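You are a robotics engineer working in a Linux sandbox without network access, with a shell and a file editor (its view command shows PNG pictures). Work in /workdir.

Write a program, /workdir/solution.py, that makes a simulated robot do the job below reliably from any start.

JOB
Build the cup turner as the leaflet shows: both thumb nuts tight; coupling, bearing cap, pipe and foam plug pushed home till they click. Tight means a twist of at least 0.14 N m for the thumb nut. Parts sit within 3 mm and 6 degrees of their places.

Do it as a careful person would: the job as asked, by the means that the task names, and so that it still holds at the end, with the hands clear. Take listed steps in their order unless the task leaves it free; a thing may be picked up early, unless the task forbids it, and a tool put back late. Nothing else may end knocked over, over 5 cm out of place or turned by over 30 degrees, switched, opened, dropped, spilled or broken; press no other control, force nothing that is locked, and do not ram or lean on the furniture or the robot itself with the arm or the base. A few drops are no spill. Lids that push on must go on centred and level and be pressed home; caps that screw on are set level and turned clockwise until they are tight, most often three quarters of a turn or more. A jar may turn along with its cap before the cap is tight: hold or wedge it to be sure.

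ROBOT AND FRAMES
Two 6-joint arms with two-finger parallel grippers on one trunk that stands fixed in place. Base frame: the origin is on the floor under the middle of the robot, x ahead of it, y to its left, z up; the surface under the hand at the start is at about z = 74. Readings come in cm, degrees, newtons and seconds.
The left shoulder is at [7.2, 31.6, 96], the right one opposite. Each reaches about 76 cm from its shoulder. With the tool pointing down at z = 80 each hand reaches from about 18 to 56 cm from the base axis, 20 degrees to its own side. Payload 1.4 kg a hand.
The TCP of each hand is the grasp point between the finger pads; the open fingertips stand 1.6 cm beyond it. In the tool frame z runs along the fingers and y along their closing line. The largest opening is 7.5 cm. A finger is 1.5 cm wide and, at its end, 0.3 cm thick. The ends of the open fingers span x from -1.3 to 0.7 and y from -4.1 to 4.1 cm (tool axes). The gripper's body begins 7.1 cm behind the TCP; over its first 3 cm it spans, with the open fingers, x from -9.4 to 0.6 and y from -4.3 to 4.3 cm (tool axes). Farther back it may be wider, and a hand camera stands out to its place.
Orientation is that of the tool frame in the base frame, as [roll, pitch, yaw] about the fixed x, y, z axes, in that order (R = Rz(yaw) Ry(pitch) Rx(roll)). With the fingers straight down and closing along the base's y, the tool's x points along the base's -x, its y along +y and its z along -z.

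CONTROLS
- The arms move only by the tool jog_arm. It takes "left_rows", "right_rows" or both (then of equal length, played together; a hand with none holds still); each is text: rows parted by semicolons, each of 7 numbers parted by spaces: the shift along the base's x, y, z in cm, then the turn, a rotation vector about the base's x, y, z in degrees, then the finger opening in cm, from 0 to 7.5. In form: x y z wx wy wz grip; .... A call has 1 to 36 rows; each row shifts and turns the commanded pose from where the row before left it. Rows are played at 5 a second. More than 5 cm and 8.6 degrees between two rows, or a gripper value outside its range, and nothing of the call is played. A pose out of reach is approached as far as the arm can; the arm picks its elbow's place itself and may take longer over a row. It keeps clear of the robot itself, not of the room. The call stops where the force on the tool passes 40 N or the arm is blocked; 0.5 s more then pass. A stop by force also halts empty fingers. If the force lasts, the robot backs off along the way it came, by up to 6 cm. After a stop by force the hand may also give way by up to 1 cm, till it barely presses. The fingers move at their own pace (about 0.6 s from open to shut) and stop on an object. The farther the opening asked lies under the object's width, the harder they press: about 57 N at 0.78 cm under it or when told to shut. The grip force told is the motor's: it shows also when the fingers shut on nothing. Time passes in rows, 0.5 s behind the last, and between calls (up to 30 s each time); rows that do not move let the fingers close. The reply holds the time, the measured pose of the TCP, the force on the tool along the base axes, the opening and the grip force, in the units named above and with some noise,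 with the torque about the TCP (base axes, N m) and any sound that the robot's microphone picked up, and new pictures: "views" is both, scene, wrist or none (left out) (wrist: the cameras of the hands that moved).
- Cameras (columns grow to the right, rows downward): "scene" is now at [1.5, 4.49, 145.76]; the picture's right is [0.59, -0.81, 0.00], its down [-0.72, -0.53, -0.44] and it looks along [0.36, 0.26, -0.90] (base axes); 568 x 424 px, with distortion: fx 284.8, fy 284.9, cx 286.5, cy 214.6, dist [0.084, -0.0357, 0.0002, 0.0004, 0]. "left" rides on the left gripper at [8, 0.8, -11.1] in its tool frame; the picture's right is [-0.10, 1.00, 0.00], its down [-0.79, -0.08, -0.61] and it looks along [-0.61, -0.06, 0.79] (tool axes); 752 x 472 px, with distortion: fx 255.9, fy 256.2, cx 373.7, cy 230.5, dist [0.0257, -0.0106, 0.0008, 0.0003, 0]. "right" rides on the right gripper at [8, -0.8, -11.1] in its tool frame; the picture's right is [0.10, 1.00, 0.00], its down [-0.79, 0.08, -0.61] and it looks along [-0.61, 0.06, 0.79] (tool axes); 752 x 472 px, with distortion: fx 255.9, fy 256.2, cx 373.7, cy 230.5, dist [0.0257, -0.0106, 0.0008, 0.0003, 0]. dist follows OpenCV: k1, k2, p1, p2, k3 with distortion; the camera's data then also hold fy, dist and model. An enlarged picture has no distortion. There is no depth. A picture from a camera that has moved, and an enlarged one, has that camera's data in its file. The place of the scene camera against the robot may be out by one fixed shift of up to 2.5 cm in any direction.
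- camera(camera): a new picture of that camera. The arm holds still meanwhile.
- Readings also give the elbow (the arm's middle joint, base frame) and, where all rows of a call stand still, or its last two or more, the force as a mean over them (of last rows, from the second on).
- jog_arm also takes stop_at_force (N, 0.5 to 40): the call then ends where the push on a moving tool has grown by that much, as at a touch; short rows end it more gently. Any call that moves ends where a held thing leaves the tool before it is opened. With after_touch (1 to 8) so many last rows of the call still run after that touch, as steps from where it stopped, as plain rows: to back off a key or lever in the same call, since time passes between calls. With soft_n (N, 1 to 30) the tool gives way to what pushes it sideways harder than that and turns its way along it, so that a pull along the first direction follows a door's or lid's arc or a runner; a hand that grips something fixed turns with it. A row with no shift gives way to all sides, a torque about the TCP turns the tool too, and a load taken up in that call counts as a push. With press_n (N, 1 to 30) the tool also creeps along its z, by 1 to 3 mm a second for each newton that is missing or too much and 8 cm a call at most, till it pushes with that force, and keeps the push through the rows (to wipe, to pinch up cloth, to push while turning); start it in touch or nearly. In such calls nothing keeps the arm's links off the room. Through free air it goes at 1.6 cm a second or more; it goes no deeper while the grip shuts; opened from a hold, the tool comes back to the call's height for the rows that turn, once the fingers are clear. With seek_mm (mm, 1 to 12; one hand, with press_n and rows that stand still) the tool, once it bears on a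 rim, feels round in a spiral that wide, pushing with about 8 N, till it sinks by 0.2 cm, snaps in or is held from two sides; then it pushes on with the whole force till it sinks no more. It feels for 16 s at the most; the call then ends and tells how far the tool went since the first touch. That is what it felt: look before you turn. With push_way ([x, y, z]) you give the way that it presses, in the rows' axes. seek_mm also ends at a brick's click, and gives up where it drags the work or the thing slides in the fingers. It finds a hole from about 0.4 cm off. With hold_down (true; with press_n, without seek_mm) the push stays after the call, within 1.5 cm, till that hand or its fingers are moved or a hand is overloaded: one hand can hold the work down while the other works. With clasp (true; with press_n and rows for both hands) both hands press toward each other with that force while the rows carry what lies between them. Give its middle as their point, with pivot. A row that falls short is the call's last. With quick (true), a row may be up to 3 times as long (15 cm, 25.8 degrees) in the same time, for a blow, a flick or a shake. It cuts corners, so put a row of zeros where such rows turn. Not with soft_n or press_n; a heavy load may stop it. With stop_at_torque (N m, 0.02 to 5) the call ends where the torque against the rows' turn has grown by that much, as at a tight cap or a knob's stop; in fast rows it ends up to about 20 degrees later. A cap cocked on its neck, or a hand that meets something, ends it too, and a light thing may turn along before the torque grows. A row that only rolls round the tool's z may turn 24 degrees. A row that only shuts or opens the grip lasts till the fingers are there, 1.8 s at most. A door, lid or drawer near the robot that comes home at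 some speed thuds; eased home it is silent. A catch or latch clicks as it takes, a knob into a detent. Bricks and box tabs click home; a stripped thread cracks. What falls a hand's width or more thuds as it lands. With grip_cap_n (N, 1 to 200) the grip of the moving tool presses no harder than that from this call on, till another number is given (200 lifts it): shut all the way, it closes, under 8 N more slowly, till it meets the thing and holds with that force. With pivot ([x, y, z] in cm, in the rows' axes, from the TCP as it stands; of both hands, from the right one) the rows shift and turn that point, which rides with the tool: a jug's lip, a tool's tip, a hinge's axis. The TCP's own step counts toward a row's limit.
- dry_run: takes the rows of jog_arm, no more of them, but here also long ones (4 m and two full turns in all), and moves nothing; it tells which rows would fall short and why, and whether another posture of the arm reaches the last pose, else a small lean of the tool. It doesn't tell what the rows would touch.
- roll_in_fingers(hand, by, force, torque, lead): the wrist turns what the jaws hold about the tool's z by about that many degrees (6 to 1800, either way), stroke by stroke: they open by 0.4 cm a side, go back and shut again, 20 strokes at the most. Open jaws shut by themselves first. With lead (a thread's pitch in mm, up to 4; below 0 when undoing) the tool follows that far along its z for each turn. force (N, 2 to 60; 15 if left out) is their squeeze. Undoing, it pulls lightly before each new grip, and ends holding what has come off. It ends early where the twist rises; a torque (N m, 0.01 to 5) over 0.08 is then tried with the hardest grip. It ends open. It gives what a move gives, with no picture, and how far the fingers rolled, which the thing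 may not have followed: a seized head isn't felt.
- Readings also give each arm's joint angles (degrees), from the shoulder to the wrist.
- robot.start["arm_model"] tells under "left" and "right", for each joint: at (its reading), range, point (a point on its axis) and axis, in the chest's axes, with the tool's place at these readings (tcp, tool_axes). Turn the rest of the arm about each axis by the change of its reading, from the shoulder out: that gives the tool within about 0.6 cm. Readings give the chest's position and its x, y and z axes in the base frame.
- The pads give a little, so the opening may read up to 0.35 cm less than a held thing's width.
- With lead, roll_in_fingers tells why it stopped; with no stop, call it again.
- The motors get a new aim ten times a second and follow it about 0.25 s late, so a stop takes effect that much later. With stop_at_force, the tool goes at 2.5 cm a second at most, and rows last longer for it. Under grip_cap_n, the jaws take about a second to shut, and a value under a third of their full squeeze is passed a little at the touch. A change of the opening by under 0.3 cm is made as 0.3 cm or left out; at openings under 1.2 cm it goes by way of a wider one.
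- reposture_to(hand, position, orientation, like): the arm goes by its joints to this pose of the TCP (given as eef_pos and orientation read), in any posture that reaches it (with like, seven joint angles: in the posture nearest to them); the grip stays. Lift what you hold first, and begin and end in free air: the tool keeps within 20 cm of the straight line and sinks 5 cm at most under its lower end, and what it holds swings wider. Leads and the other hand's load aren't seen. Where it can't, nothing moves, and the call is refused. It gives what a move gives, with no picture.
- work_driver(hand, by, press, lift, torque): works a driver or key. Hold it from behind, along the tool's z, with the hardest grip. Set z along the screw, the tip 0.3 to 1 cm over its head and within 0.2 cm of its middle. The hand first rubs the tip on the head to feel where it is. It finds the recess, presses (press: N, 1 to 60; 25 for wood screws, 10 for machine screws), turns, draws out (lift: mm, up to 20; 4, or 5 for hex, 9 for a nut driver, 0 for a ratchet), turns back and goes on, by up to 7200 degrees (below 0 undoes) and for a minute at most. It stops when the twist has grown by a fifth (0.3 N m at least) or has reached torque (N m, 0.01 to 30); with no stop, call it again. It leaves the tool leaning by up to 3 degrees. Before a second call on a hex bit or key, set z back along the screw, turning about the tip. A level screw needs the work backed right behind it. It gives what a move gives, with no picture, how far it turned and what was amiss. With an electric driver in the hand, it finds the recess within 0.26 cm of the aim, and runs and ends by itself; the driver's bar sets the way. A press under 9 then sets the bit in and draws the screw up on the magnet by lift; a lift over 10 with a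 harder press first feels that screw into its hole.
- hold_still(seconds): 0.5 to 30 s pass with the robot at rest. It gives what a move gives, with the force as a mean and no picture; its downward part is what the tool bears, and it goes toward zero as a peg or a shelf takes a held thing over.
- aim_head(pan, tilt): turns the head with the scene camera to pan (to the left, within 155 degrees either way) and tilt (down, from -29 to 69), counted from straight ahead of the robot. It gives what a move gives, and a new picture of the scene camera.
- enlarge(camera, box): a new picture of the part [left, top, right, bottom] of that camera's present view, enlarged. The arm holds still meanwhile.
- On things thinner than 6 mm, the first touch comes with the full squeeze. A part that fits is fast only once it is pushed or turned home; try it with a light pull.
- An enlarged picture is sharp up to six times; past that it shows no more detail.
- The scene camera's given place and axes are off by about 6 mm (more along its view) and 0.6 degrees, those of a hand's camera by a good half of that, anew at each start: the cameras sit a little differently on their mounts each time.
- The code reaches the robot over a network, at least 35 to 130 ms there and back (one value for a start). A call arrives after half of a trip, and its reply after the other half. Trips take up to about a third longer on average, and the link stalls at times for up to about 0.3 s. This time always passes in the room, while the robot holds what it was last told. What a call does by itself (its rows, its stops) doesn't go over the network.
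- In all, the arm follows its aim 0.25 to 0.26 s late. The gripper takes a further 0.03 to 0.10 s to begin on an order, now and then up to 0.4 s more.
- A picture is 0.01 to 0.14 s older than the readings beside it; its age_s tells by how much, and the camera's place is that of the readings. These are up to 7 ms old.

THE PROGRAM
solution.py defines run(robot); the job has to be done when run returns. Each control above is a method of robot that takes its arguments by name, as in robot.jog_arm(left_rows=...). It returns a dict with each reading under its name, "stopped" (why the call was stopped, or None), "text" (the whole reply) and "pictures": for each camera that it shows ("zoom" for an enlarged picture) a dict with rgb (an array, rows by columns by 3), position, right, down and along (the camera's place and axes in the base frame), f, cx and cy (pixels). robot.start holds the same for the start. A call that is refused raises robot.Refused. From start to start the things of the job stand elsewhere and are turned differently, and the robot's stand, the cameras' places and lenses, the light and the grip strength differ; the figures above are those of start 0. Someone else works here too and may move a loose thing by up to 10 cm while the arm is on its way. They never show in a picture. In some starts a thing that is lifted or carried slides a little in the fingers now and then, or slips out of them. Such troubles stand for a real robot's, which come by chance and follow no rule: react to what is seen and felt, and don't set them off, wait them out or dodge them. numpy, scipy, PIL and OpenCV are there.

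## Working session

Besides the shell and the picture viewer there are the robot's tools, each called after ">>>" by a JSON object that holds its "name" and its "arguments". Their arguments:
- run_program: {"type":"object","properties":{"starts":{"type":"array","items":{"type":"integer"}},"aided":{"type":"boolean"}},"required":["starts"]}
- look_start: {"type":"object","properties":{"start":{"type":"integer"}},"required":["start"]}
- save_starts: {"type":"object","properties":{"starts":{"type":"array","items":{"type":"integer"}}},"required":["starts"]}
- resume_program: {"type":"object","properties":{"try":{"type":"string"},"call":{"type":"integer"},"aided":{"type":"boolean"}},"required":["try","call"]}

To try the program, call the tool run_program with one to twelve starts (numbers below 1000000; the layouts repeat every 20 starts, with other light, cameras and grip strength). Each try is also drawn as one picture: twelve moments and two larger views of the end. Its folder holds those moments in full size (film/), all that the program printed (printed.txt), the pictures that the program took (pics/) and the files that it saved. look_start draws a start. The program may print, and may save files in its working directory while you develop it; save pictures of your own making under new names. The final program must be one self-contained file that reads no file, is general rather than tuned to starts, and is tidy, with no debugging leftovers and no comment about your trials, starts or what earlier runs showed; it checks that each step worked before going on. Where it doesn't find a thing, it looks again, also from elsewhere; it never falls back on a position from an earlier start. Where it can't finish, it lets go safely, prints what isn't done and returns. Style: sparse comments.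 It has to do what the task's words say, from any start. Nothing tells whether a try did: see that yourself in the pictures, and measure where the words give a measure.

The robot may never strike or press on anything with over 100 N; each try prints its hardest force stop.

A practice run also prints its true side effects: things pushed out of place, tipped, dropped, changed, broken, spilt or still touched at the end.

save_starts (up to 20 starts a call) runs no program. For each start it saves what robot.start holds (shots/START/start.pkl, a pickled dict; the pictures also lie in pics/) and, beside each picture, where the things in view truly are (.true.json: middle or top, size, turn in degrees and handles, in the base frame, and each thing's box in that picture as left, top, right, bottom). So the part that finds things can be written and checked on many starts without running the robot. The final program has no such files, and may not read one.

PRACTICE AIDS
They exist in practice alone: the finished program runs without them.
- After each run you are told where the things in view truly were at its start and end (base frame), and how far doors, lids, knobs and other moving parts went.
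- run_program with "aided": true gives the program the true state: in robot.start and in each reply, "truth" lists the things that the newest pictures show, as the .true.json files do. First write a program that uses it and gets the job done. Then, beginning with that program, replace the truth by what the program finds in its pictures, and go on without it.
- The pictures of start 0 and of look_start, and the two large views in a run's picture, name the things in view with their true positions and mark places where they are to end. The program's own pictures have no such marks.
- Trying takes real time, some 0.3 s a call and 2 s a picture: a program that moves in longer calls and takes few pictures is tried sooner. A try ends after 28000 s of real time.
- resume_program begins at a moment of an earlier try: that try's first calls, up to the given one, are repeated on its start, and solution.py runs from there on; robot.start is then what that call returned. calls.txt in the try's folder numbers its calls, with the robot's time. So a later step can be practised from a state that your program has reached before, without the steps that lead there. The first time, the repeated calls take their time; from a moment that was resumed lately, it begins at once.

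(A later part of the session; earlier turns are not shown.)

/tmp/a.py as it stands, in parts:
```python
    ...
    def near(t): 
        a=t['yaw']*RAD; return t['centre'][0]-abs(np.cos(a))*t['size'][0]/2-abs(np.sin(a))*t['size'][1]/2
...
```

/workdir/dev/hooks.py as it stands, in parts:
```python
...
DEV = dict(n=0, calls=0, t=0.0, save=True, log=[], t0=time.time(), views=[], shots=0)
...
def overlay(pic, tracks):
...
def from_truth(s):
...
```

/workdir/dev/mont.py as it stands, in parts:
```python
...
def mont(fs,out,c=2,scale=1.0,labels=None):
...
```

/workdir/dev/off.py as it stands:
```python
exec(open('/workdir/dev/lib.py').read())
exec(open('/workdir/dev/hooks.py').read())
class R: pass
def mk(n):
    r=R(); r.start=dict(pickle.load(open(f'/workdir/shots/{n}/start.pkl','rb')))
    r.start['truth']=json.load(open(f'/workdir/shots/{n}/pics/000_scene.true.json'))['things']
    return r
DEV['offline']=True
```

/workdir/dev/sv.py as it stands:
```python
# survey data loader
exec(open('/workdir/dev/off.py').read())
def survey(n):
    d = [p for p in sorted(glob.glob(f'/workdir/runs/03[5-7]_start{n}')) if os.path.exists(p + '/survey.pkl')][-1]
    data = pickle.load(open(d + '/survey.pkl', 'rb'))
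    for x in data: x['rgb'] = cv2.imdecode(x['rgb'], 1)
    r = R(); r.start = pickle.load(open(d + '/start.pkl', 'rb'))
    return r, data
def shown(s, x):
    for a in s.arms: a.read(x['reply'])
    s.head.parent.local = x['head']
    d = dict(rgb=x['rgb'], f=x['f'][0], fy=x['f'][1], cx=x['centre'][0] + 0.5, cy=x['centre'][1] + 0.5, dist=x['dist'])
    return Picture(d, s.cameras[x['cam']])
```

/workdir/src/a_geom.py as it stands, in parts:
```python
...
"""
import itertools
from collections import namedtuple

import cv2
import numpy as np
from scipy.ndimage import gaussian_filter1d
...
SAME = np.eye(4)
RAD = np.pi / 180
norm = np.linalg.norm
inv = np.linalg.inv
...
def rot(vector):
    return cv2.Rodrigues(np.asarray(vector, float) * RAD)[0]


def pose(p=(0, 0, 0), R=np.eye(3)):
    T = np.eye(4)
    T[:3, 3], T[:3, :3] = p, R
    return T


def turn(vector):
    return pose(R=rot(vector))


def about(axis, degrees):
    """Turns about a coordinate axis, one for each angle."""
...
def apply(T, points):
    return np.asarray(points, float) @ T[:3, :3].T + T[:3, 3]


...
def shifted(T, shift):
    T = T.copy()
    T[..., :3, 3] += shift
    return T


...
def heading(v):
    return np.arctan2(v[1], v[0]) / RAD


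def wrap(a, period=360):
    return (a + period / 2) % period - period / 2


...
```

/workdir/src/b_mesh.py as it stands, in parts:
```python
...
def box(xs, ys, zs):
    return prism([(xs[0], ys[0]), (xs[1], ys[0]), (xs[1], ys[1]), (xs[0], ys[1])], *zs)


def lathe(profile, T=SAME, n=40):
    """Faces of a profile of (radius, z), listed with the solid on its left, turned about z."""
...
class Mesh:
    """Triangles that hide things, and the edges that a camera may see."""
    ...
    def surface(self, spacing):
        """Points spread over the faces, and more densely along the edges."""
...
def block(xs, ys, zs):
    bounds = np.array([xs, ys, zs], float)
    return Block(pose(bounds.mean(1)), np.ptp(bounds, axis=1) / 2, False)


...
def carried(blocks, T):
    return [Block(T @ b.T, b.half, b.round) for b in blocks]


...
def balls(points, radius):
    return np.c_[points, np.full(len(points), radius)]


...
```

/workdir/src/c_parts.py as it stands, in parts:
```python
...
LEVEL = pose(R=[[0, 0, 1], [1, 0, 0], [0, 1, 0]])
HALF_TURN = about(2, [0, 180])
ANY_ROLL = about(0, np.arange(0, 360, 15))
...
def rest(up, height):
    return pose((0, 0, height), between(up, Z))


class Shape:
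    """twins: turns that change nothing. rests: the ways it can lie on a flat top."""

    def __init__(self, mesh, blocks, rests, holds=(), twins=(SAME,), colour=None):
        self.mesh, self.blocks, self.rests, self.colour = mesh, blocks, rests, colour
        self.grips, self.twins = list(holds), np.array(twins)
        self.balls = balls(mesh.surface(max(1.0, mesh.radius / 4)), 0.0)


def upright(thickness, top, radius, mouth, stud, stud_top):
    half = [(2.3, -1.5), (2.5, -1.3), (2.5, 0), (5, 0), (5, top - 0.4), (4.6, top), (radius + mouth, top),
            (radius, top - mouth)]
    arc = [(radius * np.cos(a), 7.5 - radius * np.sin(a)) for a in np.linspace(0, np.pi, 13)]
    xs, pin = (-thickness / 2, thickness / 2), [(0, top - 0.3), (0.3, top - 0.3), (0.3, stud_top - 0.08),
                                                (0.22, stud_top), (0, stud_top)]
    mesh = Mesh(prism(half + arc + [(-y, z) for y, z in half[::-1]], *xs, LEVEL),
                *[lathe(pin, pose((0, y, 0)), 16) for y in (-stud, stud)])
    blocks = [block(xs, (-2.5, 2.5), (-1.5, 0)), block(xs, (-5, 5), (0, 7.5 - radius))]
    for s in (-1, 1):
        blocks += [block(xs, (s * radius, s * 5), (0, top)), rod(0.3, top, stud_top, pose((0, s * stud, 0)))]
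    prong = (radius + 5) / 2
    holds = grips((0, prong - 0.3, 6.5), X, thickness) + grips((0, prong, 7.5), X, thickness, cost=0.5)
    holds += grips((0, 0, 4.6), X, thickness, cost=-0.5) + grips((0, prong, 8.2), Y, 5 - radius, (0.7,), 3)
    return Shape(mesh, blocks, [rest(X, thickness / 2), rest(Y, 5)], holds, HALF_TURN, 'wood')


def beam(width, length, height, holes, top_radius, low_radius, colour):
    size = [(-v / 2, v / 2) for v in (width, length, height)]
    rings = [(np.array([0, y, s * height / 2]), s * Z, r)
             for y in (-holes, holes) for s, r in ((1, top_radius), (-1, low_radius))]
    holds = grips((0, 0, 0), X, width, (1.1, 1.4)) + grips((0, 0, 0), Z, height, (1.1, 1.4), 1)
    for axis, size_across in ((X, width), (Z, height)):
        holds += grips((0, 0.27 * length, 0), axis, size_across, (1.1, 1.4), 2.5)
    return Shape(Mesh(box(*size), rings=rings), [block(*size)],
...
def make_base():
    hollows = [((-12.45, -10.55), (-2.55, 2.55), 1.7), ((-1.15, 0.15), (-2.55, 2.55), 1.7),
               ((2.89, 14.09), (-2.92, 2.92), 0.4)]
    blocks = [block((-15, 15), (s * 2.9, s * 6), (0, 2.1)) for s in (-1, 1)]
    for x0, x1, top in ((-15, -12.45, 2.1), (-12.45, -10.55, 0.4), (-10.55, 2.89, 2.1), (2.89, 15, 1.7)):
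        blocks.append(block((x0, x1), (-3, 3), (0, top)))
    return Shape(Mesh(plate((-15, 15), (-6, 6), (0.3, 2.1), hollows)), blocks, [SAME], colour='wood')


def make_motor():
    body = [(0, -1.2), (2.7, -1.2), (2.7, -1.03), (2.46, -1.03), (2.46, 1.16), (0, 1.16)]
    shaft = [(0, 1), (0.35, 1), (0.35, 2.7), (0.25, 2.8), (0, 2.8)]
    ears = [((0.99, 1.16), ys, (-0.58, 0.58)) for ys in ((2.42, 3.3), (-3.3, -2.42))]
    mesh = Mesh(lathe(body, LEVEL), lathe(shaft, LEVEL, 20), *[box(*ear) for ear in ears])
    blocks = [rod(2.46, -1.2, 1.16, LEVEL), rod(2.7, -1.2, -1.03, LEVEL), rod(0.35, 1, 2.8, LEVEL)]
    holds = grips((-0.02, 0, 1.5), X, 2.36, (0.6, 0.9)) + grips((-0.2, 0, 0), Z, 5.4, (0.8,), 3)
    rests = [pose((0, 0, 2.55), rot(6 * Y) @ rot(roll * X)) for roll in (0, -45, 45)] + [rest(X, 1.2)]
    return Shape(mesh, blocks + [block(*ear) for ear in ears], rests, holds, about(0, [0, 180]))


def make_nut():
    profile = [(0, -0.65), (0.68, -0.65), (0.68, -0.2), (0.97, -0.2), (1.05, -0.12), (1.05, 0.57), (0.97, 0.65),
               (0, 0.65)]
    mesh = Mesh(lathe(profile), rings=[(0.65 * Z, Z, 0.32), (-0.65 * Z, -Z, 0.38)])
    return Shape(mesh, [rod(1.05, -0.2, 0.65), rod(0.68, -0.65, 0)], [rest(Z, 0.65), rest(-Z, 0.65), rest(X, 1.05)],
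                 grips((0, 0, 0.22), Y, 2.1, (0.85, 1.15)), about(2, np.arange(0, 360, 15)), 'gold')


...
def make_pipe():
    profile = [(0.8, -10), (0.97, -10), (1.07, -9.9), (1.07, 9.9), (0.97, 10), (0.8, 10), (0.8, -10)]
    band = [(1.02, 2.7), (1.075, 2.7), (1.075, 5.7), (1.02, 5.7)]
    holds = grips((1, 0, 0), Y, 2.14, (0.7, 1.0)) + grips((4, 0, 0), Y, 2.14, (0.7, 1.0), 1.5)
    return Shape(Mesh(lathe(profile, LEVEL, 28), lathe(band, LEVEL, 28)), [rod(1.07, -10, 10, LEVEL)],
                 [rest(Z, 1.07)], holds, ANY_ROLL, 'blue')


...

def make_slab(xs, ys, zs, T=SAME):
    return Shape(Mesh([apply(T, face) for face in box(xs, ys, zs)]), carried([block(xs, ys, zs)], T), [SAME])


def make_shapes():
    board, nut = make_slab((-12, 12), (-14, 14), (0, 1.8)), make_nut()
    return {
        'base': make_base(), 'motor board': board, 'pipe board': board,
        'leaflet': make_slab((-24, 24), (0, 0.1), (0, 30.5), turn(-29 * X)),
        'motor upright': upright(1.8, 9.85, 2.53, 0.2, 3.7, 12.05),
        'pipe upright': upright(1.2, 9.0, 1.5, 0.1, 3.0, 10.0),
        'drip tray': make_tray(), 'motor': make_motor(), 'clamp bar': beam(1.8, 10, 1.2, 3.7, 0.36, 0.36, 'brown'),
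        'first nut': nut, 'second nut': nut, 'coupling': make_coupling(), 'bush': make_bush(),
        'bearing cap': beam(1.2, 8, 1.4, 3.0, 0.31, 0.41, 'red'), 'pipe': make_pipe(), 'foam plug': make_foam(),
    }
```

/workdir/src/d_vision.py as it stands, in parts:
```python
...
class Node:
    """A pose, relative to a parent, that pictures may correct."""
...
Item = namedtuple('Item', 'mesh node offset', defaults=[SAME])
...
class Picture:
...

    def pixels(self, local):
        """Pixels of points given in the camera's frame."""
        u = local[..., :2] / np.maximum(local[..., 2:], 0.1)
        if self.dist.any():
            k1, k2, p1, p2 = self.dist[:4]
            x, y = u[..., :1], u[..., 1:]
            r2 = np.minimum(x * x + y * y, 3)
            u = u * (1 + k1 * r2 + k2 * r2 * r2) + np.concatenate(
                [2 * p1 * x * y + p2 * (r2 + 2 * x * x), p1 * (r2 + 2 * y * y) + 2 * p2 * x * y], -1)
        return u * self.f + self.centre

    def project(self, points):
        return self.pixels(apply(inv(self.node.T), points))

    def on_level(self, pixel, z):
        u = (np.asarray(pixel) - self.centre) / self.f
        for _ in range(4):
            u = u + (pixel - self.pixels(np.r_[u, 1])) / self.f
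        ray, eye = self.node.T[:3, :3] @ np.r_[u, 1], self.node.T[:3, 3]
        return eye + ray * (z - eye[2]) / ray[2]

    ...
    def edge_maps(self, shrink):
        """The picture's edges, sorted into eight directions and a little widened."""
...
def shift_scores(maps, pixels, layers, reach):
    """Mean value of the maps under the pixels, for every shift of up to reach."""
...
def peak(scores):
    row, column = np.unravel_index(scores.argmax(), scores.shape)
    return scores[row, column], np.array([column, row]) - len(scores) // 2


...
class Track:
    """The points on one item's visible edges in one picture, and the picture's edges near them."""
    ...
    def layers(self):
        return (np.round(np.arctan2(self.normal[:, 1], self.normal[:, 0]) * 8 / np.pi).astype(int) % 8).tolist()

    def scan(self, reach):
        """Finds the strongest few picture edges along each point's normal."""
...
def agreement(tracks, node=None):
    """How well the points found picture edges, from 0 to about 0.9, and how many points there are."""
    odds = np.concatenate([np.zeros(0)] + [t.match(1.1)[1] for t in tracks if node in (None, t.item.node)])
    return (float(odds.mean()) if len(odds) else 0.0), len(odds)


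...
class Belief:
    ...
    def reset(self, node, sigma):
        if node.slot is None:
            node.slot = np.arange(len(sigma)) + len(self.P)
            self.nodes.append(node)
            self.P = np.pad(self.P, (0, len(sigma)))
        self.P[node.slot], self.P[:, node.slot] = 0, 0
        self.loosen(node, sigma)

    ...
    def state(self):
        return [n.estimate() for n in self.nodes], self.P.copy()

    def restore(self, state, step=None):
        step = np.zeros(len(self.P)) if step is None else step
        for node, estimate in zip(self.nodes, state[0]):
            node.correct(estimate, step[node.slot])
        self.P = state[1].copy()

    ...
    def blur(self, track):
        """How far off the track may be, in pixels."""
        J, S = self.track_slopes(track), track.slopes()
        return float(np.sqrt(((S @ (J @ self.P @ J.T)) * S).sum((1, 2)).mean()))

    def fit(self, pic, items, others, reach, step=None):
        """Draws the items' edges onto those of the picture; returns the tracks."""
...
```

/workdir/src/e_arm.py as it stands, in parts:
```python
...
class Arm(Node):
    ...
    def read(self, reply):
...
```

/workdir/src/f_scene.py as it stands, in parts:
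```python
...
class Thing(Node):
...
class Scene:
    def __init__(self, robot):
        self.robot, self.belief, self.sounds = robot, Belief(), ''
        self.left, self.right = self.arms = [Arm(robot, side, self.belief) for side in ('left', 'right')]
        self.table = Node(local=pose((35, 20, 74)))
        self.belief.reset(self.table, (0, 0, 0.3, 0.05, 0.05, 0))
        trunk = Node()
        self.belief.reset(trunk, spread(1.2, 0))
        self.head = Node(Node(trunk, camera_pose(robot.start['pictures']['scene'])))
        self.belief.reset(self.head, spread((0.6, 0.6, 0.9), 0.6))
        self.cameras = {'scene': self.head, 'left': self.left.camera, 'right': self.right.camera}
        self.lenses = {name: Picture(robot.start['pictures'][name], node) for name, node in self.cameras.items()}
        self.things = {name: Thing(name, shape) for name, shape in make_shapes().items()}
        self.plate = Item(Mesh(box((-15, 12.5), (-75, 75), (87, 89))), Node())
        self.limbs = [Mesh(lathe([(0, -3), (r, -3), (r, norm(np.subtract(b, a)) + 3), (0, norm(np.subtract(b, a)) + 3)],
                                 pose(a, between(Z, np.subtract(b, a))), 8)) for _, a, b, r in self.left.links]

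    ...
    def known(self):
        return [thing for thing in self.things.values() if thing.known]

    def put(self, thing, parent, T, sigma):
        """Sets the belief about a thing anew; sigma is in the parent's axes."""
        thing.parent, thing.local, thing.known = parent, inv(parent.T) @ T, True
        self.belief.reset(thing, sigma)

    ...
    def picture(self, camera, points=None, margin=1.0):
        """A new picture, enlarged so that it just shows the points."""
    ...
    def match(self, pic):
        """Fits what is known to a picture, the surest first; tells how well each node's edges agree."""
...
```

View /tmp/a.jpg

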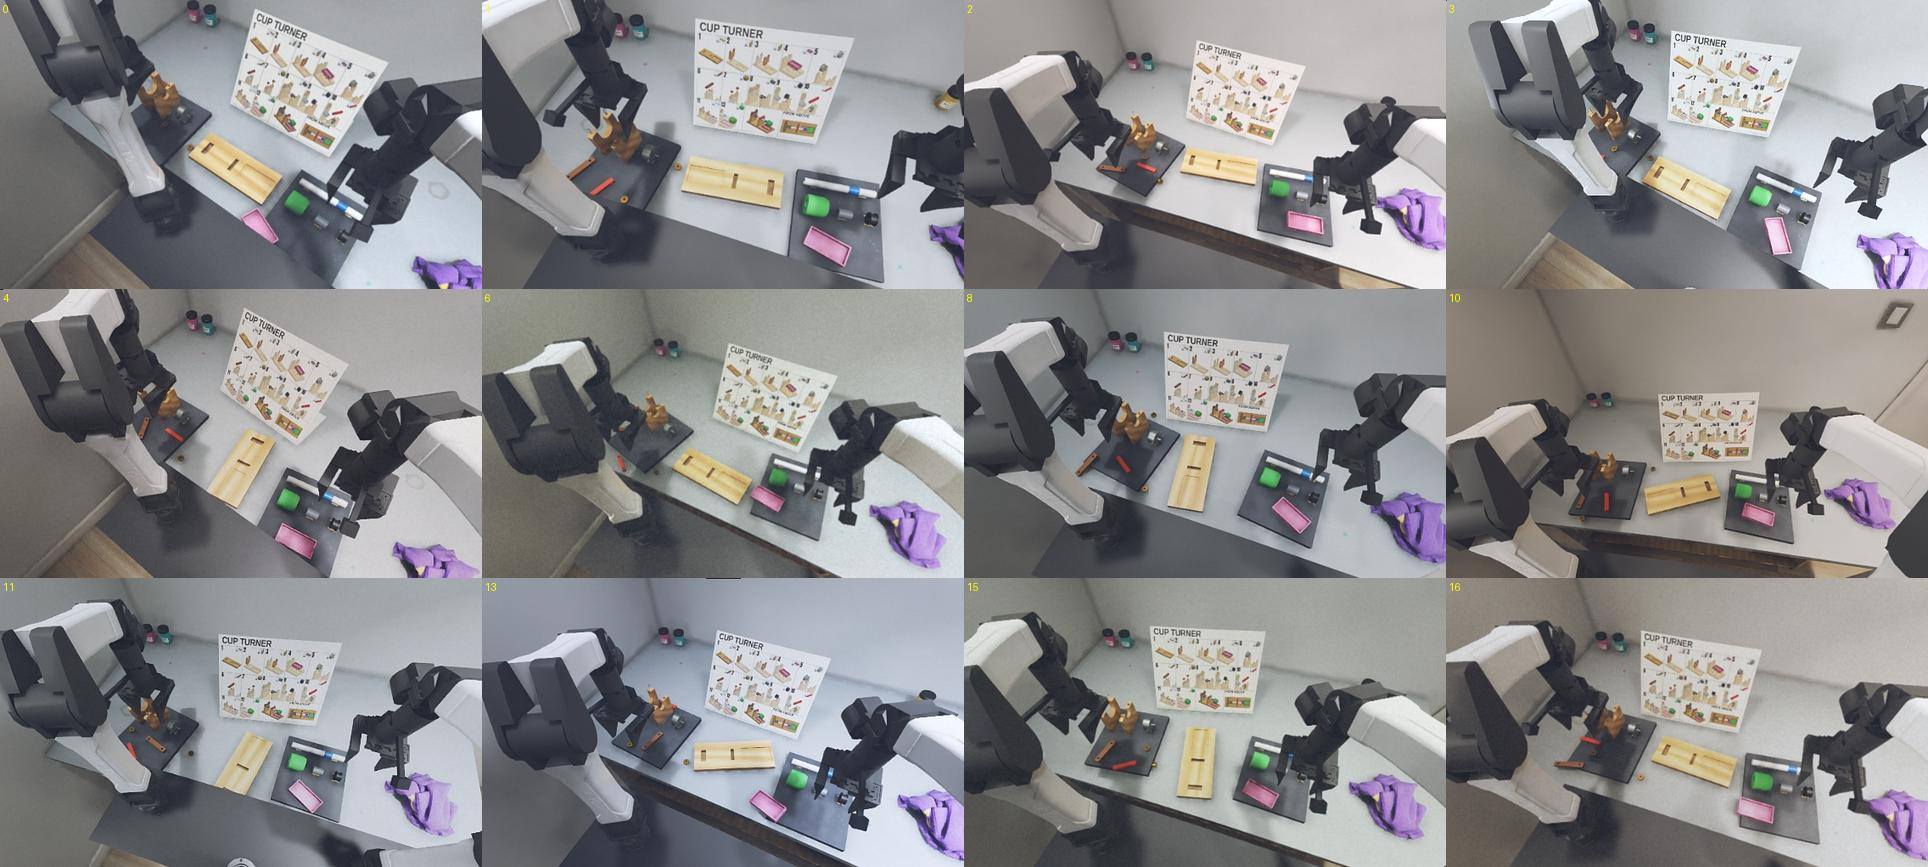

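```bash
cd /workdir; cat > src/hh_find.py <<'EOF'


# ---------------------------------------------------------------- finding things

# Range of hue, and the saturation from which it counts
HUES = {'wood': (15, 95, 0.2), 'brown': (5, 65, 0.22), 'gold': (30, 105, 0.42), 'red': (-12, 30, 0.4),
        'pink': (-58, -14, 0.15), 'green': (115, 175, 0.3), 'blue': (-178, -110, 0.35)}
PLAN = np.stack(np.meshgrid(np.arange(8, 84, 0.25), np.arange(-62, 100, 0.25), indexing='ij'), -1)
Find = namedtuple('Find', 'merit agreement contrast support T state')


def paint(pic, colour, size):
    """How much each pixel stands out in that colour; size is the radius of the sought thing in pixels."""
    light = pic.light() - pic.node.cast
    a, b, value = light[..., 0] - light[..., 1], light[..., 1] - light[..., 2], light.mean(2)
    saturation = np.hypot(a, b)
    if colour in HUES:
        low, high, least = HUES[colour]
        off = np.abs(wrap(np.arctan2(b, a) / RAD - (low + high) / 2)) - (high - low) / 2
        return np.clip(0.5 - off / 12, 0, 1) * np.clip(2 * saturation / least - 1.3, 0, 1)
    if colour == 'print':
        bright = cv2.dilate(value, np.ones((9, 9), np.uint8))
        ink = np.minimum((bright - value) / 0.35, 1) * (bright > np.percentile(value, 72))
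        return np.minimum(2 * cv2.blur(ink, (9, 9)), 1)
    if colour == 'dark':
        return np.clip(np.percentile(value, 75) - value, 0, 0.9) / 0.7
    shrink = max(1, size / 5)
    small = cv2.resize(np.clip(value * 40, 0, 255).astype(np.uint8), None, fx=1 / shrink, fy=1 / shrink)
    ground = cv2.resize(cv2.medianBlur(small, 21), tuple(pic.size.tolist())) / np.float32(40)
    odd = ground - value if colour == 'black' else np.abs(ground - value)
    return np.clip(odd / 0.35, 0, 1) * np.clip(2.5 - saturation / 0.14, 0, 1)


def silhouettes(pic, items):
    mask = np.zeros(pic.rgb.shape[:2], np.uint8)
    for item in items:
        tris = apply(inv(pic.node.T) @ item.node.T @ item.offset, item.mesh.tris)
        for corners in np.clip(pic.pixels(tris[tris[..., 2].min(1) > 0.5]), -9999, 9999).round().astype(np.int32):
            cv2.fillConvexPoly(mask, corners, 1)
    return mask


def contrast_scores(colour, free, pixels, reach):
    """Mean of the colour map within an outline, less that just around it, for every shift of up to reach."""
    rim = int(np.ptp(pixels, axis=0).max() / 14) + 2
    low = np.floor(pixels.min(0)).astype(int) - rim - 1
    size = np.ceil(pixels.max(0)).astype(int) + rim + 2 - low
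    inner = np.zeros(size[::-1], np.float32)
    cv2.fillConvexPoly(inner, cv2.convexHull(np.round(pixels - low).astype(np.int32)), 1)
    outer = cv2.dilate(inner, np.ones((2 * rim + 1,) * 2, np.uint8)) - inner
    colour, free = (cv2.warpAffine(m, np.c_[np.eye(2), reach - low], tuple((size + 2 * reach).tolist()))
                    for m in (colour * free, free))
    inside, around = (cv2.matchTemplate(colour, m, cv2.TM_CCORR)
                      / np.maximum(cv2.matchTemplate(free, m, cv2.TM_CCORR), 0.5 * m.sum()) for m in (inner, outer))
    return inside - around


class Finder(Mover):
    def supports(self):
        return [thing for thing in self.known() if thing.shape.top]

    def under(self, thing, point, margin):
        """What a thing at that point may lie on."""
        if thing.shape.top or thing.name == 'leaflet':
            return [self.table]
        depths = {s: (s.shape.mesh.corners.max(0) - np.abs(apply(inv(s.T), point)))[:2].min() for s in self.supports()}
        found = [support for support, depth in depths.items() if depth > -margin]
        return found + [self.table] * (max(depths.values(), default=0) < margin)

    def free_pixels(self, thing, pic):
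        """Pixels that nothing else accounts for; those of the base count for less."""
        items = [i for i in self.items() if i.node is not thing]
        taken = [i for i in items if thing.shape.top or i.node not in self.supports()]
        if thing.shape.colour == 'dark':
            taken = [i for i in taken if i.node is not self.things['base']]
        free = 1 - cv2.dilate(silhouettes(pic, taken), np.ones((3, 3), np.uint8)).astype(np.float32)
        return free

    def anchors(self, thing, pic, near=None):
        """Points where the thing may be, the likeliest first."""
        size, level = thing.shape.blob, self.table.T[2, 3] + thing.shape.level
        local = apply(inv(pic.node.T), np.dstack([PLAN, np.full(PLAN.shape[:2], level)]))
        pixels = pic.pixels(local).astype(np.float32)
        pixels[norm(local[..., :2], axis=2) > 1.8 * local[..., 2]] = -9
        free = self.free_pixels(thing, pic)
        colour = paint(pic, thing.shape.colour, size * pic.f[0] / (pic.node.T[2, 3] - level) / 1.2)
        base = self.things['base']
        if base.known and thing is not base:
            colour *= 1 - 0.7 * silhouettes(pic, [base.item])
        free, colour = (cv2.remap(m, pixels, None, cv2.INTER_LINEAR) for m in (free, colour * free))
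        shrink = max(1, int(size / 2))
        free, colour, plan = free[::shrink, ::shrink], colour[::shrink, ::shrink], PLAN[::shrink, ::shrink]
        sigma = 4 * size / shrink
        narrow, wide = (cv2.GaussianBlur(colour, (0, 0), s) / np.maximum(cv2.GaussianBlur(free, (0, 0), s), 0.6)
                        for s in (0.5 * sigma, 1.5 * sigma))
        blob = narrow - wide
        if near is not None:
            blob *= 0.3 + 0.7 * np.exp(-(norm(plan - near[:2], axis=2) / 16) ** 2)
        tops = (blob >= cv2.dilate(blob, np.ones((2 * int(sigma) + 1,) * 2, np.uint8))) & (blob > 0.07)
        return [(np.r_[plan[tops][k], level], blob[tops][k]) for k in np.argsort(-blob[tops])]

    def guesses(self, thing, pic, point, lies, colour, free):
        """Poses near a point at which the thing's edges and colour show, the best first."""
        shape, eye = thing.shape, pic.node.T[:3, 3]
        scale = pic.f[0] / apply(inv(pic.node.T), point)[2]
        shrink = max(1.0, shape.mesh.radius * scale / 26)
        maps, reach = pic.edge_maps(shrink), int((0.7 * shape.blob + 0.5) * scale / shrink) + 2
        colour, free = (cv2.resize(m, maps[0].shape[::-1], interpolation=cv2.INTER_AREA) for m in (colour, free))
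        maps, others = [m * (0.3 + 0.7 * free) for m in maps], [s.item for s in self.supports() if s is not thing]
        pixel, found = pic.project(point), []
        for support in self.under(thing, pic.on_level(pixel, self.table.T[2, 3] + 2.5), 2.5):
            top = support.T[2, 3] + (0 if support is self.table else support.shape.top)
            for lie in lies:
                mark = apply(lie, shape.painted.mean(0))
                T = shifted(lie, pic.on_level(pixel, top + mark[2]) - mark)
                track = Track(pic, Item(shape.mesh, Node(local=T)), others * shape.sunk, 4 * shrink)
                if track.count < 8:
                    continue
                edges = shift_scores(maps, (track.pixels + 0.5) / shrink - 0.5, track.layers(), reach)
                outline = (pic.project(apply(T, shape.painted)) + 0.5) / shrink - 0.5
                score, shift = peak(edges + 0.3 * contrast_scores(colour, free, outline, reach))
                T = shifted(lie, pic.on_level(pixel + shift * shrink, top + mark[2]) - mark)
                if support in self.under(thing, T[:3, 3], 0.8):
                    found.append((score, support, T))
        return sorted(found, key=lambda f: -f[0])

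    def identify(self, thing, pic, point, tilted=False):
        """Fits the thing to the picture in the likeliest ways; the belief stays as it was."""
        shape, belief = thing.shape, self.belief
        scale = pic.f[0] / apply(inv(pic.node.T), point)[2]
        colour, free = paint(pic, shape.colour, shape.blob * scale), self.free_pixels(thing, pic)
        before, was, finds, tried = belief.state(), (thing.parent, thing.known), [], []
        for score, support, T in self.guesses(thing, pic, point, shape.leans if tilted else shape.lies, colour, free):
            if len(tried) == 7 or tried and score < 0.5 * tried[0][0]:
                break
            if any(s is support and norm((U - T)[:3, 3]) < 0.4 * shape.blob and shape.apart(T, U) < 25
                   for _, s, U in tried):
                continue
            tried.append((score, support, T))
            loose = 0.3 + 0.05 * shape.mesh.radius
            self.put(thing, support, T, (loose, loose, 0.5, 12, 12, 8) if tilted else (loose, loose, 0.08, 1, 1, 5))
            reach = np.clip(0.12 * shape.mesh.radius * scale, 4, 14)
            odds, count = agreement(belief.fit(pic, [thing.item], self.items(), reach))
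            whole = Track(pic, thing.item, [s.item for s in self.supports() if s is not thing]).count
            contrast = contrast_scores(colour, free, pic.project(apply(thing.T, shape.painted)), 0)[0, 0]
            if count > max(14, 0.4 * whole):
                finds.append(Find((odds - 0.3) * count, odds, contrast, support, thing.T, belief.state()))
            belief.restore(before)
        thing.parent, thing.known = was
        return sorted(finds, key=lambda f: -f.merit)
EOF
python - <<'EOF'
p='/workdir/src/c_parts.py'; s=open(p).read()
s=s.replace('''class Shape:
    """twins: turns that change nothing. rests: the ways it can lie on a flat top."""

    def __init__(self, mesh, blocks, rests, holds=(), twins=(SAME,), colour=None):
        self.mesh, self.blocks, self.rests, self.colour = mesh, blocks, rests, colour
        self.grips, self.twins = list(holds), np.array(twins)
        self.balls = balls(mesh.surface(max(1.0, mesh.radius / 4)), 0.0)
''','''class Shape:
    """twins: turns that change nothing. rests: the ways it can lie. top: the height at which others may lie on it."""

    def __init__(self, mesh, blocks, rests, holds=(), twins=(SAME,), colour='grey', painted=None, top=0):
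        self.mesh, self.blocks, self.rests, self.colour, self.top = mesh, blocks, rests, colour, top
        self.grips, self.twins = list(holds), np.array(twins)
        self.balls = balls(mesh.surface(max(1.0, mesh.radius / 4)), 0.0)
        self.painted = mesh.corners if painted is None else painted
        self.blob = np.sqrt(np.prod(np.sort(np.ptp(self.painted, axis=0))[1:])) / 2
        self.level = apply(rests[0], self.painted.mean(0))[2] + 1.5 * (not top)
        self.sunk = apply(rests[0], mesh.corners)[:, 2].min() < -1
        self.lies = self.distinct([yaw @ T for T in rests for yaw in about(2, np.arange(0, 360, 10))], 8)

    def apart(self, A, B):
        """The least angle between the poses A and B, of which there may be many."""
        traces = np.einsum('...ij,kij->...k', np.asarray(B)[..., :3, :3], (A @ self.twins)[:, :3, :3])
        return np.arccos(min((traces.max() - 1) / 2, 1)) / RAD

    def distinct(self, poses, degrees):
        kept = poses[:1]
        for T in poses[1:]:
            if self.apart(T, [U for U in kept if abs(U[2, 3] - T[2, 3]) < 0.3] or [T @ turn(99 * (X + Y + Z))]) > degrees:
                kept.append(T)
        return kept

    @functools.cached_property
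    def leans(self):
        """Ways to lie aslant, as on the edge of a board."""
        slants = [turn(a * axis) for axis in (X, Y) for a in (-18, 18, -40, 40)[:2 + 2 * (self.mesh.radius < 2)]]
        poses = [yaw @ slant @ T for T in self.rests[:3] for slant in slants for yaw in about(2, np.arange(0, 360, 15))]
        return [pose((0, 0, -apply(pose(R=T[:3, :3]), self.mesh.corners)[:, 2].min()), T[:3, :3])
                for T in self.distinct([pose(R=T[:3, :3]) for T in poses], 12)]
''')
s=s.replace("[rest(X, thickness / 2), rest(Y, 5)], holds","[SAME, rest(X, thickness / 2), rest(Y, 5)], holds")
s=s.replace("blocks, [SAME], colour='wood')","blocks, [SAME], colour='wood', top=2.1)")
s=s.replace("""    rests = [pose((0, 0, 2.55), rot(6 * Y) @ rot(roll * X)) for roll in (0, -45, 45)] + [rest(X, 1.2)]""",
"""    rests = [pose((0, 0, 3.2)), rest(X, 1.2)] + [pose((0, 0, 2.55), rot(6 * Y) @ rot(roll * X)) for roll in (0, -45, 45)]""")
s=s.replace("""                 [rest(Z, 1.07)], holds, ANY_ROLL, 'blue')""","""                 [rest(Z, 1.07)], holds, ANY_ROLL, 'blue', Mesh(lathe(band, LEVEL, 12)).corners)""")
s=s.replace("""def make_slab(xs, ys, zs, T=SAME):
    return Shape(Mesh([apply(T, face) for face in box(xs, ys, zs)]), carried([block(xs, ys, zs)], T), [SAME])
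""","""def make_board():
    size = (-12, 12), (-14, 14), (0, 1.8)
    return Shape(Mesh(box(*size)), [block(*size)], [SAME], twins=HALF_TURN, colour='dark', top=1.8)


def make_leaflet():
    size, lean = ((-24, 24), (0, 0.1), (0, 30.5)), turn(-29 * X)
    return Shape(Mesh([apply(lean, face) for face in box(*size)]), carried([block(*size)], lean), [SAME], colour='print')
""")
s=s.replace("board, nut = make_slab((-12, 12), (-14, 14), (0, 1.8)), make_nut()","board, nut = make_board(), make_nut()")
s=s.replace("""        'base': make_base(), 'motor board': board, 'pipe board': board,
        'leaflet': make_slab((-24, 24), (0, 0.1), (0, 30.5), turn(-29 * X)),
""","""        'base': make_base(), 'leaflet': make_leaflet(), 'motor board': board, 'pipe board': board,
""")
open(p,'w').write(s)
p='/workdir/src/a_geom.py'; s=open(p).read()
s=s.replace("import itertools\n","import functools\nimport itertools\n")
s=s.replace("import cv2\n","import cv2\n")
open(p,'w').write(s)
p='/workdir/src/d_vision.py'; s=open(p).read()
s=s.replace('''    def pixels(self, local):
        """Pixels of points given in the camera's frame."""''','''    def light(self):
        return np.log(np.maximum(cv2.GaussianBlur(self.rgb.astype(np.float32), (0, 0), 0.8) - self.node.black, 0) + 25)

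    def balance(self):
        """Takes the camera's black level and colour cast from this wide picture."""
        self.node.black = 0.8 * np.percentile(self.rgb[::3, ::3], 1, axis=(0, 1)).astype(np.float32)
        light = self.light()[::3, ::3].reshape(-1, 3)
        light = light[light.mean(1) > np.percentile(light.mean(1), 60)]
        self.node.cast = np.median(light - light.mean(1, keepdims=True), 0)

    def pixels(self, local):
        """Pixels of points given in the camera's frame."""''')
open(p,'w').write(s)
p='/workdir/src/f_scene.py'; s=open(p).read()
s=s.replace("""        self.things = {name: Thing(name, shape) for name, shape in make_shapes().items()}
""","""        for lens in self.lenses.values():
            lens.balance()
        self.things = {name: Thing(name, shape) for name, shape in make_shapes().items()}
        for thing in self.things.values():
            self.belief.reset(thing, np.zeros(6))
""")
open(p,'w').write(s)
EOF
cat > dev/d1.py <<'EOF'
exec(open('/workdir/dev/sv.py').read())
DEV['save']=False
say=lambda *a:None
ims=[];lab=[]
for n in map(int,sys.argv[1:]):
    t0=time.time(); r,data=survey(n); s=Finder(r); t1=time.time()
    tr={t['name']:t for t in r.start['truth']}
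    pic=s.lenses['scene']
    for name,tn in (('base','turner base'),('leaflet',None),('pipe board','pipe parts board'),('motor board','motor parts board')):
        th=s.things[name]; out=[]
        for p,v in s.anchors(th,pic)[:4]:
            f=s.identify(th,pic,p)
            out.append((p,v,f))
        print(n,name,tn and (tr[tn]['centre'][:2],tr[tn]['yaw']),' | '.join(f"{p[:2].round()} {v:.2f} "+(f"{f[0].T[:2,3].round(1)} {heading(f[0].T[:3,0]):.0f} a{f[0].agreement:.2f} c{f[0].contrast:.2f} m{f[0].merit:.0f}" if f else '') for p,v,f in out))
        fs=[f[0] for p,v,f in out if f]
        if fs:
            f=max(fs,key=lambda f:f.merit); th.parent,th.known=f.support,True; s.belief.restore(f.state)
    others=s.items(); trk=[t for t in (Track(pic,i,others) for i in others if isinstance(i.node,Thing)) if t.count]
    for t in trk: t.scan(3)
    ims.append(overlay(pic,trk)[:340]); lab.append(str(n)); print('   time',t1-t0,time.time()-t1)
mont(ims,'/tmp/a.jpg',3,1,lab)
EOF
python dev/d1.py 0 4 6 10 11 13
```

```text
Traceback (most recent call last):
  File "/workdir/dev/d1.py", line 12, in <module>
    f=s.identify(th,pic,p)
  File "/workdir/src/hh_find.py", line 133, in identify
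    for score, support, T in self.guesses(thing, pic, point, shape.leans if tilted else shape.lies, colour, free):
                             ~~~~~~~~~~~~^^^^^^^^^^^^^^^^^^^^^^^^^^^^^^^^^^^^^^^^^^^^^^^^^^^^^^^^^^^^^^^^^^^^^^^^
  File "/workdir/src/hh_find.py", line 116, in guesses
    track = Track(pic, Item(shape.mesh, Node(local=T)), others * shape.sunk, 4 * shrink)
                                                        ~~~~~~~^~~~~~~~~~~~
TypeError: can't multiply sequence by non-int of type 'numpy.bool'
```

View /tmp/a.jpg

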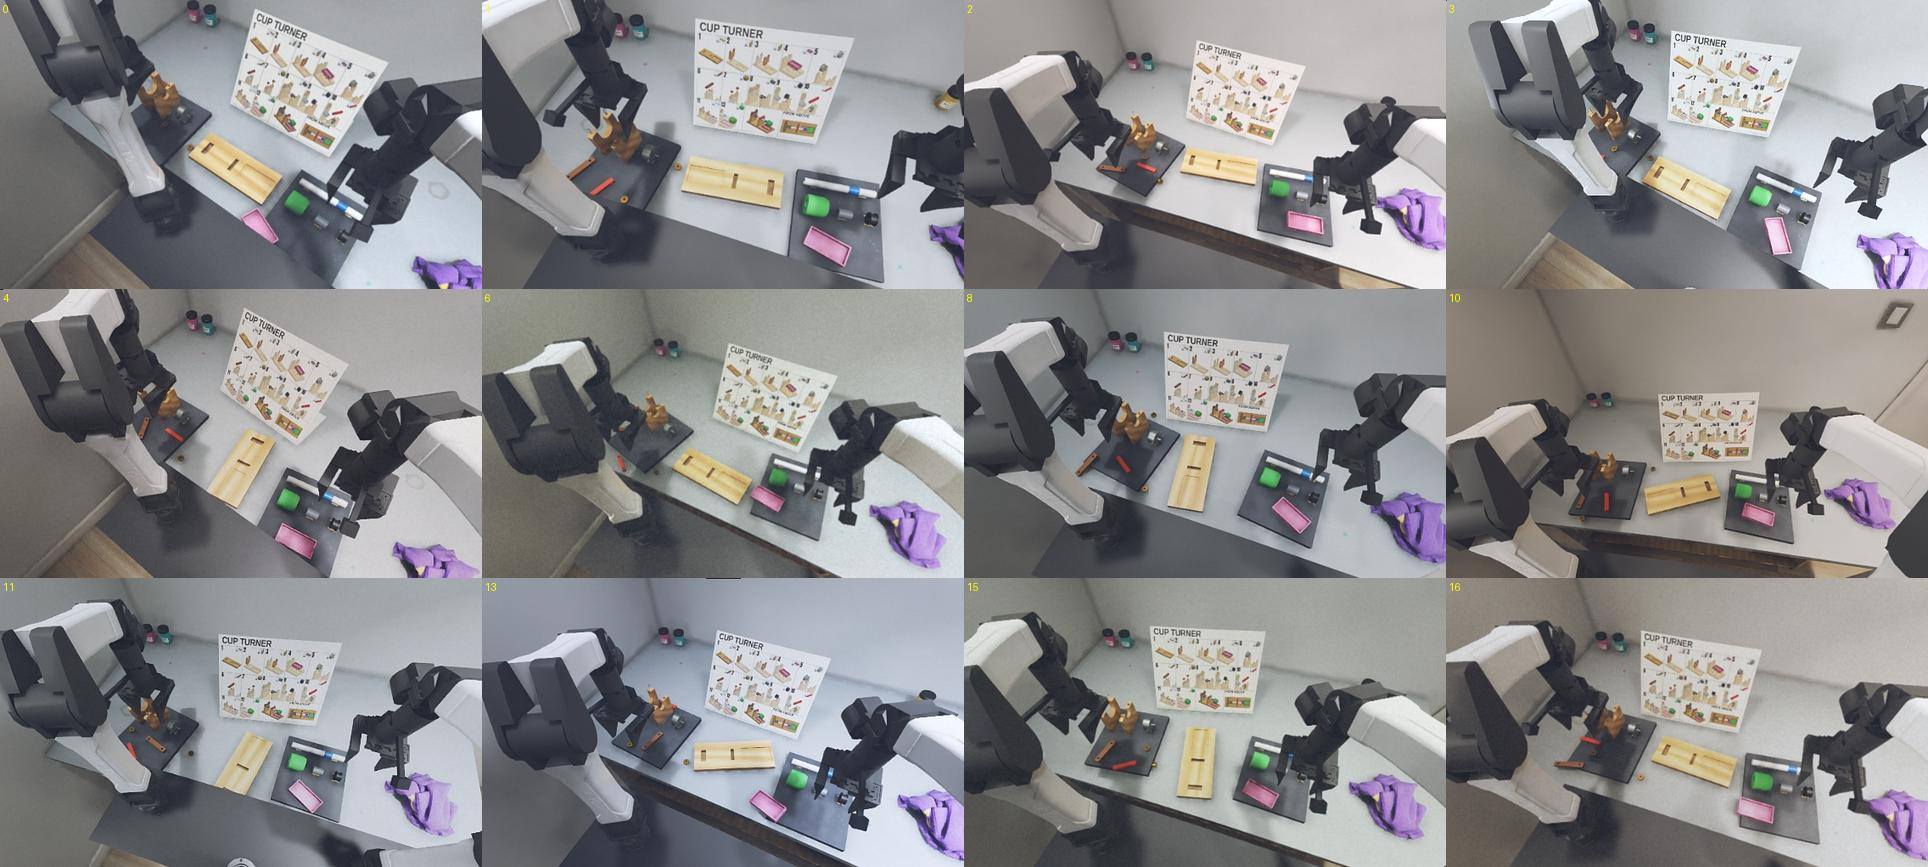

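```bash
cd /workdir; sed -i 's/others \* shape.sunk, 4/others if shape.sunk else [], 4/' src/hh_find.py; python dev/d1.py 0 4 6 10 11 13
```

```text
0 base ([32.5, 30.0], -90.0) [37. 74.] 0.62 [42.2 80.2] -99 a0.32 c0.77 m1 | [32. 27.] 0.51 [32.5 31.2] -90 a0.67 c0.95 m46 | [68. 31.] 0.17 [60.4 22.7] -90 a0.44 c0.06 m16 | [60. 16.] 0.17 [60.  23.5] -91 a0.44 c0.07 m15
0 leaflet None [54. 22.] 0.23 [55.1 25.7] -89 a0.73 c0.33 m50 | [ 28. -30.] 0.22 [ 38.6 -29.2] 144 a0.63 c0.18 m25
0 pipe board ([30.3, -0.3], -91.0) [32. 64.] 0.75 [31.5 63.1] 92 a0.65 c0.90 m14 | [29.  1.] 0.50 [25.7  0.7] 89 a0.66 c0.64 m18 | [ 8. 98.] 0.37 [  0.4 103.3] 61 a0.12 c0.55 m-5 | [83. 98.] 0.27 [ 91.7 102.5] 131 a0.33 c0.23 m1
0 motor board ([31.4, 62.2], -89.0) [32. 64.] 0.75 [31.5 63.2] 92 a0.66 c0.89 m15 | [ 8. 98.] 0.36 [  5.4 105.3] 169 a0.33 c0.55 m1 | [83. 98.] 0.27 [ 90.  101.7] 125 a0.27 c0.26 m-1 | [ 34. -38.] 0.18 [ 38.4 -45.6] 43 a0.40 c0.22 m5
   time 1.4418952465057373 6.474481582641602
4 base ([33.9, 25.3], -173.0) [37. 26.] 0.48 [31.8 26.4] -173 a0.61 c0.75 m35 | [36. 65.] 0.36 [35.8 64.2] -100 a0.34 c0.19 m2 | [83. 34.] 0.09 [77.4 28.9] -161 a0.44 c0.03 m10
4 leaflet None [56. 30.] 0.21 [56.  37.1] -105 a0.64 c0.23 m41 | [ 30. -30.] 0.19 [ 39.5 -20.3] 159 a0.58 c0.20 m23 | [82. 52.] 0.16 [84.8 42.8] 80 a0.42 c0.19 m11 | [36. -4.] 0.09 [ 39.3 -12.8] 89 a0.32 c0.19 m2
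4 pipe board ([30.0, -1.6], -83.0) [32. 61.] 0.77 [28.6 58. ] 41 a0.19 c0.61 m-5 | [30.  1.] 0.48 [29.8 -0.7] 98 a0.45 c0.57 m9 | [83. 98.] 0.27 [ 86.2 103. ] 40 a0.23 c0.24 m-3 | [ 8. 98.] 0.22 [ 11.5 107.6] 13 a0.16 c0.43 m-5
4 motor board ([30.7, 61.9], -90.0) [30. 60.] 0.78 [29.3 59.6] 112 a0.18 c0.76 m-4 | [83. 98.] 0.26 [ 87.6 104.5] 35 a0.23 c0.21 m-3 | [ 8. 98.] 0.20 [  1.9 103.5] 121 a0.10 c0.46 m-6 | [ 38. -16.] 0.19 [ 30.5 -14.4] 91 a0.41 c0.07 m7
   time 1.0775160789489746 8.019283056259155
6 base ([35.9, 25.1], -96.0) [52. 66.] 0.61 [51.6 58.6] -108 a0.31 c0.34 m1 | [37. 28.] 0.53 [36.8 25.6] -96 a0.57 c0.95 m28 | [83. 21.] 0.19 [81.4 14.5] -92 a0.37 c0.05 m6 | [68.  6.] 0.17 [68.1 12.4] -94 a0.44 c0.09 m12
6 leaflet None [64. 16.] 0.25 [64.2 16.7] -95 a0.62 c0.27 m31 | [ 38. -34.] 0.24 [ 29.  -23.3] 90 a0.60 c-0.05 m30
6 pipe board ([42.3, -5.7], -88.0) [34. 60.] 0.65 [42.6 58.7] 76 a0.63 c0.80 m18 | [44. -4.] 0.40 [42.8 -4.9] 92 a0.70 c0.67 m24 | [83. 98.] 0.23 [103.2  99.4] 137 a0.16 c0.22 m-5 | [18. -6.] 0.21 [ 10.3 -11.5] -0 a0.52 c0.28 m8
6 motor board ([41.8, 57.6], -104.0) [34. 60.] 0.67 [42.4 58.7] 76 a0.62 c0.82 m16 | [ 18. -11.] 0.31 [  9.8 -11.3] -0 a0.54 c0.26 m8 | [17. 30.] 0.27 [21.6 47.1] 23 a0.11 c0.24 m-6 | [83. 98.] 0.23 [103.   99.5] 32 a0.20 c0.18 m-4
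   time 1.5767128467559814 6.703889846801758
10 base ([45.0, 11.2], 113.0) [48.  7.] 0.53 [46.6 10. ] 112 a0.68 c0.94 m37 | [56. 46.] 0.39 [47.6 46.7] 4 a0.44 c0.18 m12 | [ 22. -42.] 0.30 [ 21.5 -36. ] 89 a0.30 c0.36 m-0 | [83.  1.] 0.19 [73.1 -6.2] -84 a0.49 c0.09 m14
10 leaflet None [64.  2.] 0.27 [66.   3.1] -81 a0.68 c0.35 m35 | [ 40. -42.] 0.18 [ 27.5 -31. ] -91 a0.71 c0.10 m34
10 pipe board ([45.1, -20.2], -95.0) [38. 76.] 0.53 [39.9 70.5] 98 a0.25 c0.59 m-2 | [47. 42.] 0.43 [46.1 40.1] 91 a0.69 c0.72 m27 | [ 18. -17.] 0.40 [ 15.6 -22.9] 0 a0.46 c0.58 m8 | [83. 76.] 0.36 [93.3 90.5] 91 a0.30 c0.03 m0
10 motor board ([45.0, 42.1], -88.0) [38. 76.] 0.63 [39.3 70.5] 100 a0.26 c0.58 m-1 | [20. 40.] 0.57 [15.3 28.1] 0 a0.43 c0.38 m5 | [83. 76.] 0.41 [94.5 91.1] 93 a0.28 c0.02 m-0 | [ 18. -17.] 0.40 [ 15.3 -22.9] 0 a0.47 c0.57 m8
   time 1.4985315799713135 6.083720445632935
11 base ([29.3, 9.8], -11.0) [36. 10.] 0.48 [30.9 10.7] -11 a0.48 c0.66 m19 | [41. 56.] 0.38 [46.  64.4] 73 a0.37 c0.27 m3 | [62. -6.] 0.20 [60.8  1.2] -81 a0.48 c0.16 m16 | [83. 31.] 0.12 [88.5 34.8] 20 a0.44 c0.07 m9
11 leaflet None [54.  4.] 0.21 [54.8  9.3] -80 a0.55 c0.30 m27 | [82. 26.] 0.18 [62.1  8.8] -84 a0.68 c0.21 m38 | [ 28. -44.] 0.17 [ 42.4 -25.8] 149 a0.48 c-0.16 m15
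11 pipe board ([33.8, -16.0], -92.0) [35. 58.] 0.73 [36.6 51.8] 75 a0.61 c0.80 m11 | [ 8. 98.] 0.39 [ 10.2 106.6] 169 a0.10 c0.60 m-4 | [ 42. -16.] 0.37 [ 35.  -14.8] 87 a0.72 c0.21 m33 | [ 18. -10.] 0.25 [ 33.5 -17.1] 177 a0.65 c0.23 m28
11 motor board ([32.3, 49.0], -103.0) [34. 56.] 0.73 [36.4 51.9] 76 a0.61 c0.82 m10 | [ 8. 98.] 0.42 [  9.8 107.1] 167 a0.25 c0.60 m-1 | [ 42. -48.] 0.23 [ 34.  -40.3] 88 a0.53 c-0.01 m14 | [18. -6.] 0.20 [ 23.  -15.8] -2 a0.43 c0.16 m5
   time 0.9188947677612305 5.145877361297607
13 base ([46.4, 19.3], -63.0) [53. 60.] 0.51 [44.4 56.9] -1 a0.40 c0.27 m9 | [46. 17.] 0.50 [46. 20.] -62 a0.73 c0.84 m44 | [68.  8.] 0.16 [67.9 15.5] -91 a0.53 c0.17 m21 | [22.  1.] 0.16 [24.6  3.2] -89 a0.44 c0.24 m19
13 leaflet None [64. 20.] 0.20 [64.  23.9] -88 a0.58 c0.30 m31 | [ 38. -34.] 0.14 [ 28.2 -29.5] 86 a0.42 c0.37 m12
13 pipe board ([42.5, -11.6], -90.0) [41. 58.] 0.59 [43.8 52.9] 85 a0.76 c0.83 m29 | [ 18. -11.] 0.39 [ 31.1 -14.1] 1 a0.43 c0.18 m13 | [17. 32.] 0.37 [13.3 26.5] 1 a0.49 c0.47 m7 | [42. -8.] 0.28 [ 42.4 -10.9] 91 a0.81 c0.31 m40
13 motor board ([45.3, 52.4], -95.0) [41. 58.] 0.59 [43.9 53. ] 85 a0.75 c0.82 m29 | [ 20. -12.] 0.55 [ 31.  -13.3] 1 a0.50 c0.36 m18 | [17. 32.] 0.38 [13.4 27. ] 1 a0.51 c0.47 m7 | [83. 90.] 0.24 [96.6 97.4] 61 a0.27 c0.06 m-1
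   time 0.8865787982940674 4.920956373214722
```

```bash
cd /workdir; cat > dev/d0.py <<'EOF'
exec(open('/workdir/dev/sv.py').read())
DEV['save']=False
say=lambda *a:None
ims=[];lab=[]
for n in map(int,sys.argv[1:]):
    r,data=survey(n); s=Finder(r); from_truth(s)
    pic=shown(s,data[0]); s.match(pic); s.match(pic)
    th=s.things['leaflet']
    fs=[f for p,v in s.anchors(th,pic)[:3] for f in s.identify(th,pic,p)[:2]]
    print(n,' | '.join(f"{f.T[:2,3].round(1)} {heading(f.T[:3,0]):.0f} a{f.agreement:.2f} c{f.contrast:.2f} m{f.merit:.0f}" for f in fs))
    f=max(fs,key=lambda f:f.merit); th.parent,th.known=f.support,True; s.belief.restore(f.state)
    others=s.items(); trk=[t for t in (Track(pic,i,others) for i in others if i is th.item or not isinstance(i.node,Thing)) if t.count]
    for t in trk: t.scan(3)
    ims.append(overlay(pic,trk)); lab.append(str(n))
mont(ims,'/tmp/a.jpg',3,1.1,lab)
EOF
python dev/d0.py 0 4 6 10 11 13
```

```text
0 [54.9 24.7] -89 a0.64 c0.37 m45 | [87.2 22. ] 91 a0.49 c0.08 m21
4 [56.9 37.3] -98 a0.58 c0.34 m34 | [86.8 26.7] 85 a0.42 c0.04 m12 | [ 20.6 -37. ] -58 a0.35 c0.25 m3 | [ 37.7 -29.9] 140 a0.35 c0.13 m3
6 [63.  15.3] -93 a0.56 c0.32 m29 | [92.6 15.4] 86 a0.51 c0.20 m19 | [ 40.3 -29.3] 142 a0.52 c0.05 m21 | [ 27.6 -45. ] -153 a0.33 c0.04 m1 | [29.5  6.9] 90 a0.70 c0.04 m40 | [21.4 11.6] -90 a0.38 c0.08 m11
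10 [65.3 -0.7] -82 a0.67 c0.32 m41 | [64.5  4.9] -82 a0.67 c0.32 m41 | [ 44.1 -41.9] 138 a0.64 c0.03 m22 | [ 42.  -34.9] 131 a0.50 c0.08 m19
11 [82.7  9.2] 103 a0.51 c0.14 m20 | [67.8 15.5] 20 a0.41 c0.17 m9 | [53.5  9. ] -80 a0.64 c0.34 m37 | [79.7 10.6] 86 a0.41 c0.17 m9 | [27.8  7.5] 90 a0.66 c0.06 m35 | [27.  -3.6] 178 a0.35 c0.18 m6
13 [93.9 23.6] 92 a0.60 c0.18 m28 | [64.2 20.2] 19 a0.50 c0.06 m19 | [ 45.1 -33.7] 141 a0.65 c-0.01 m29 | [ 42.7 -25.9] 133 a0.47 c0.15 m15
```

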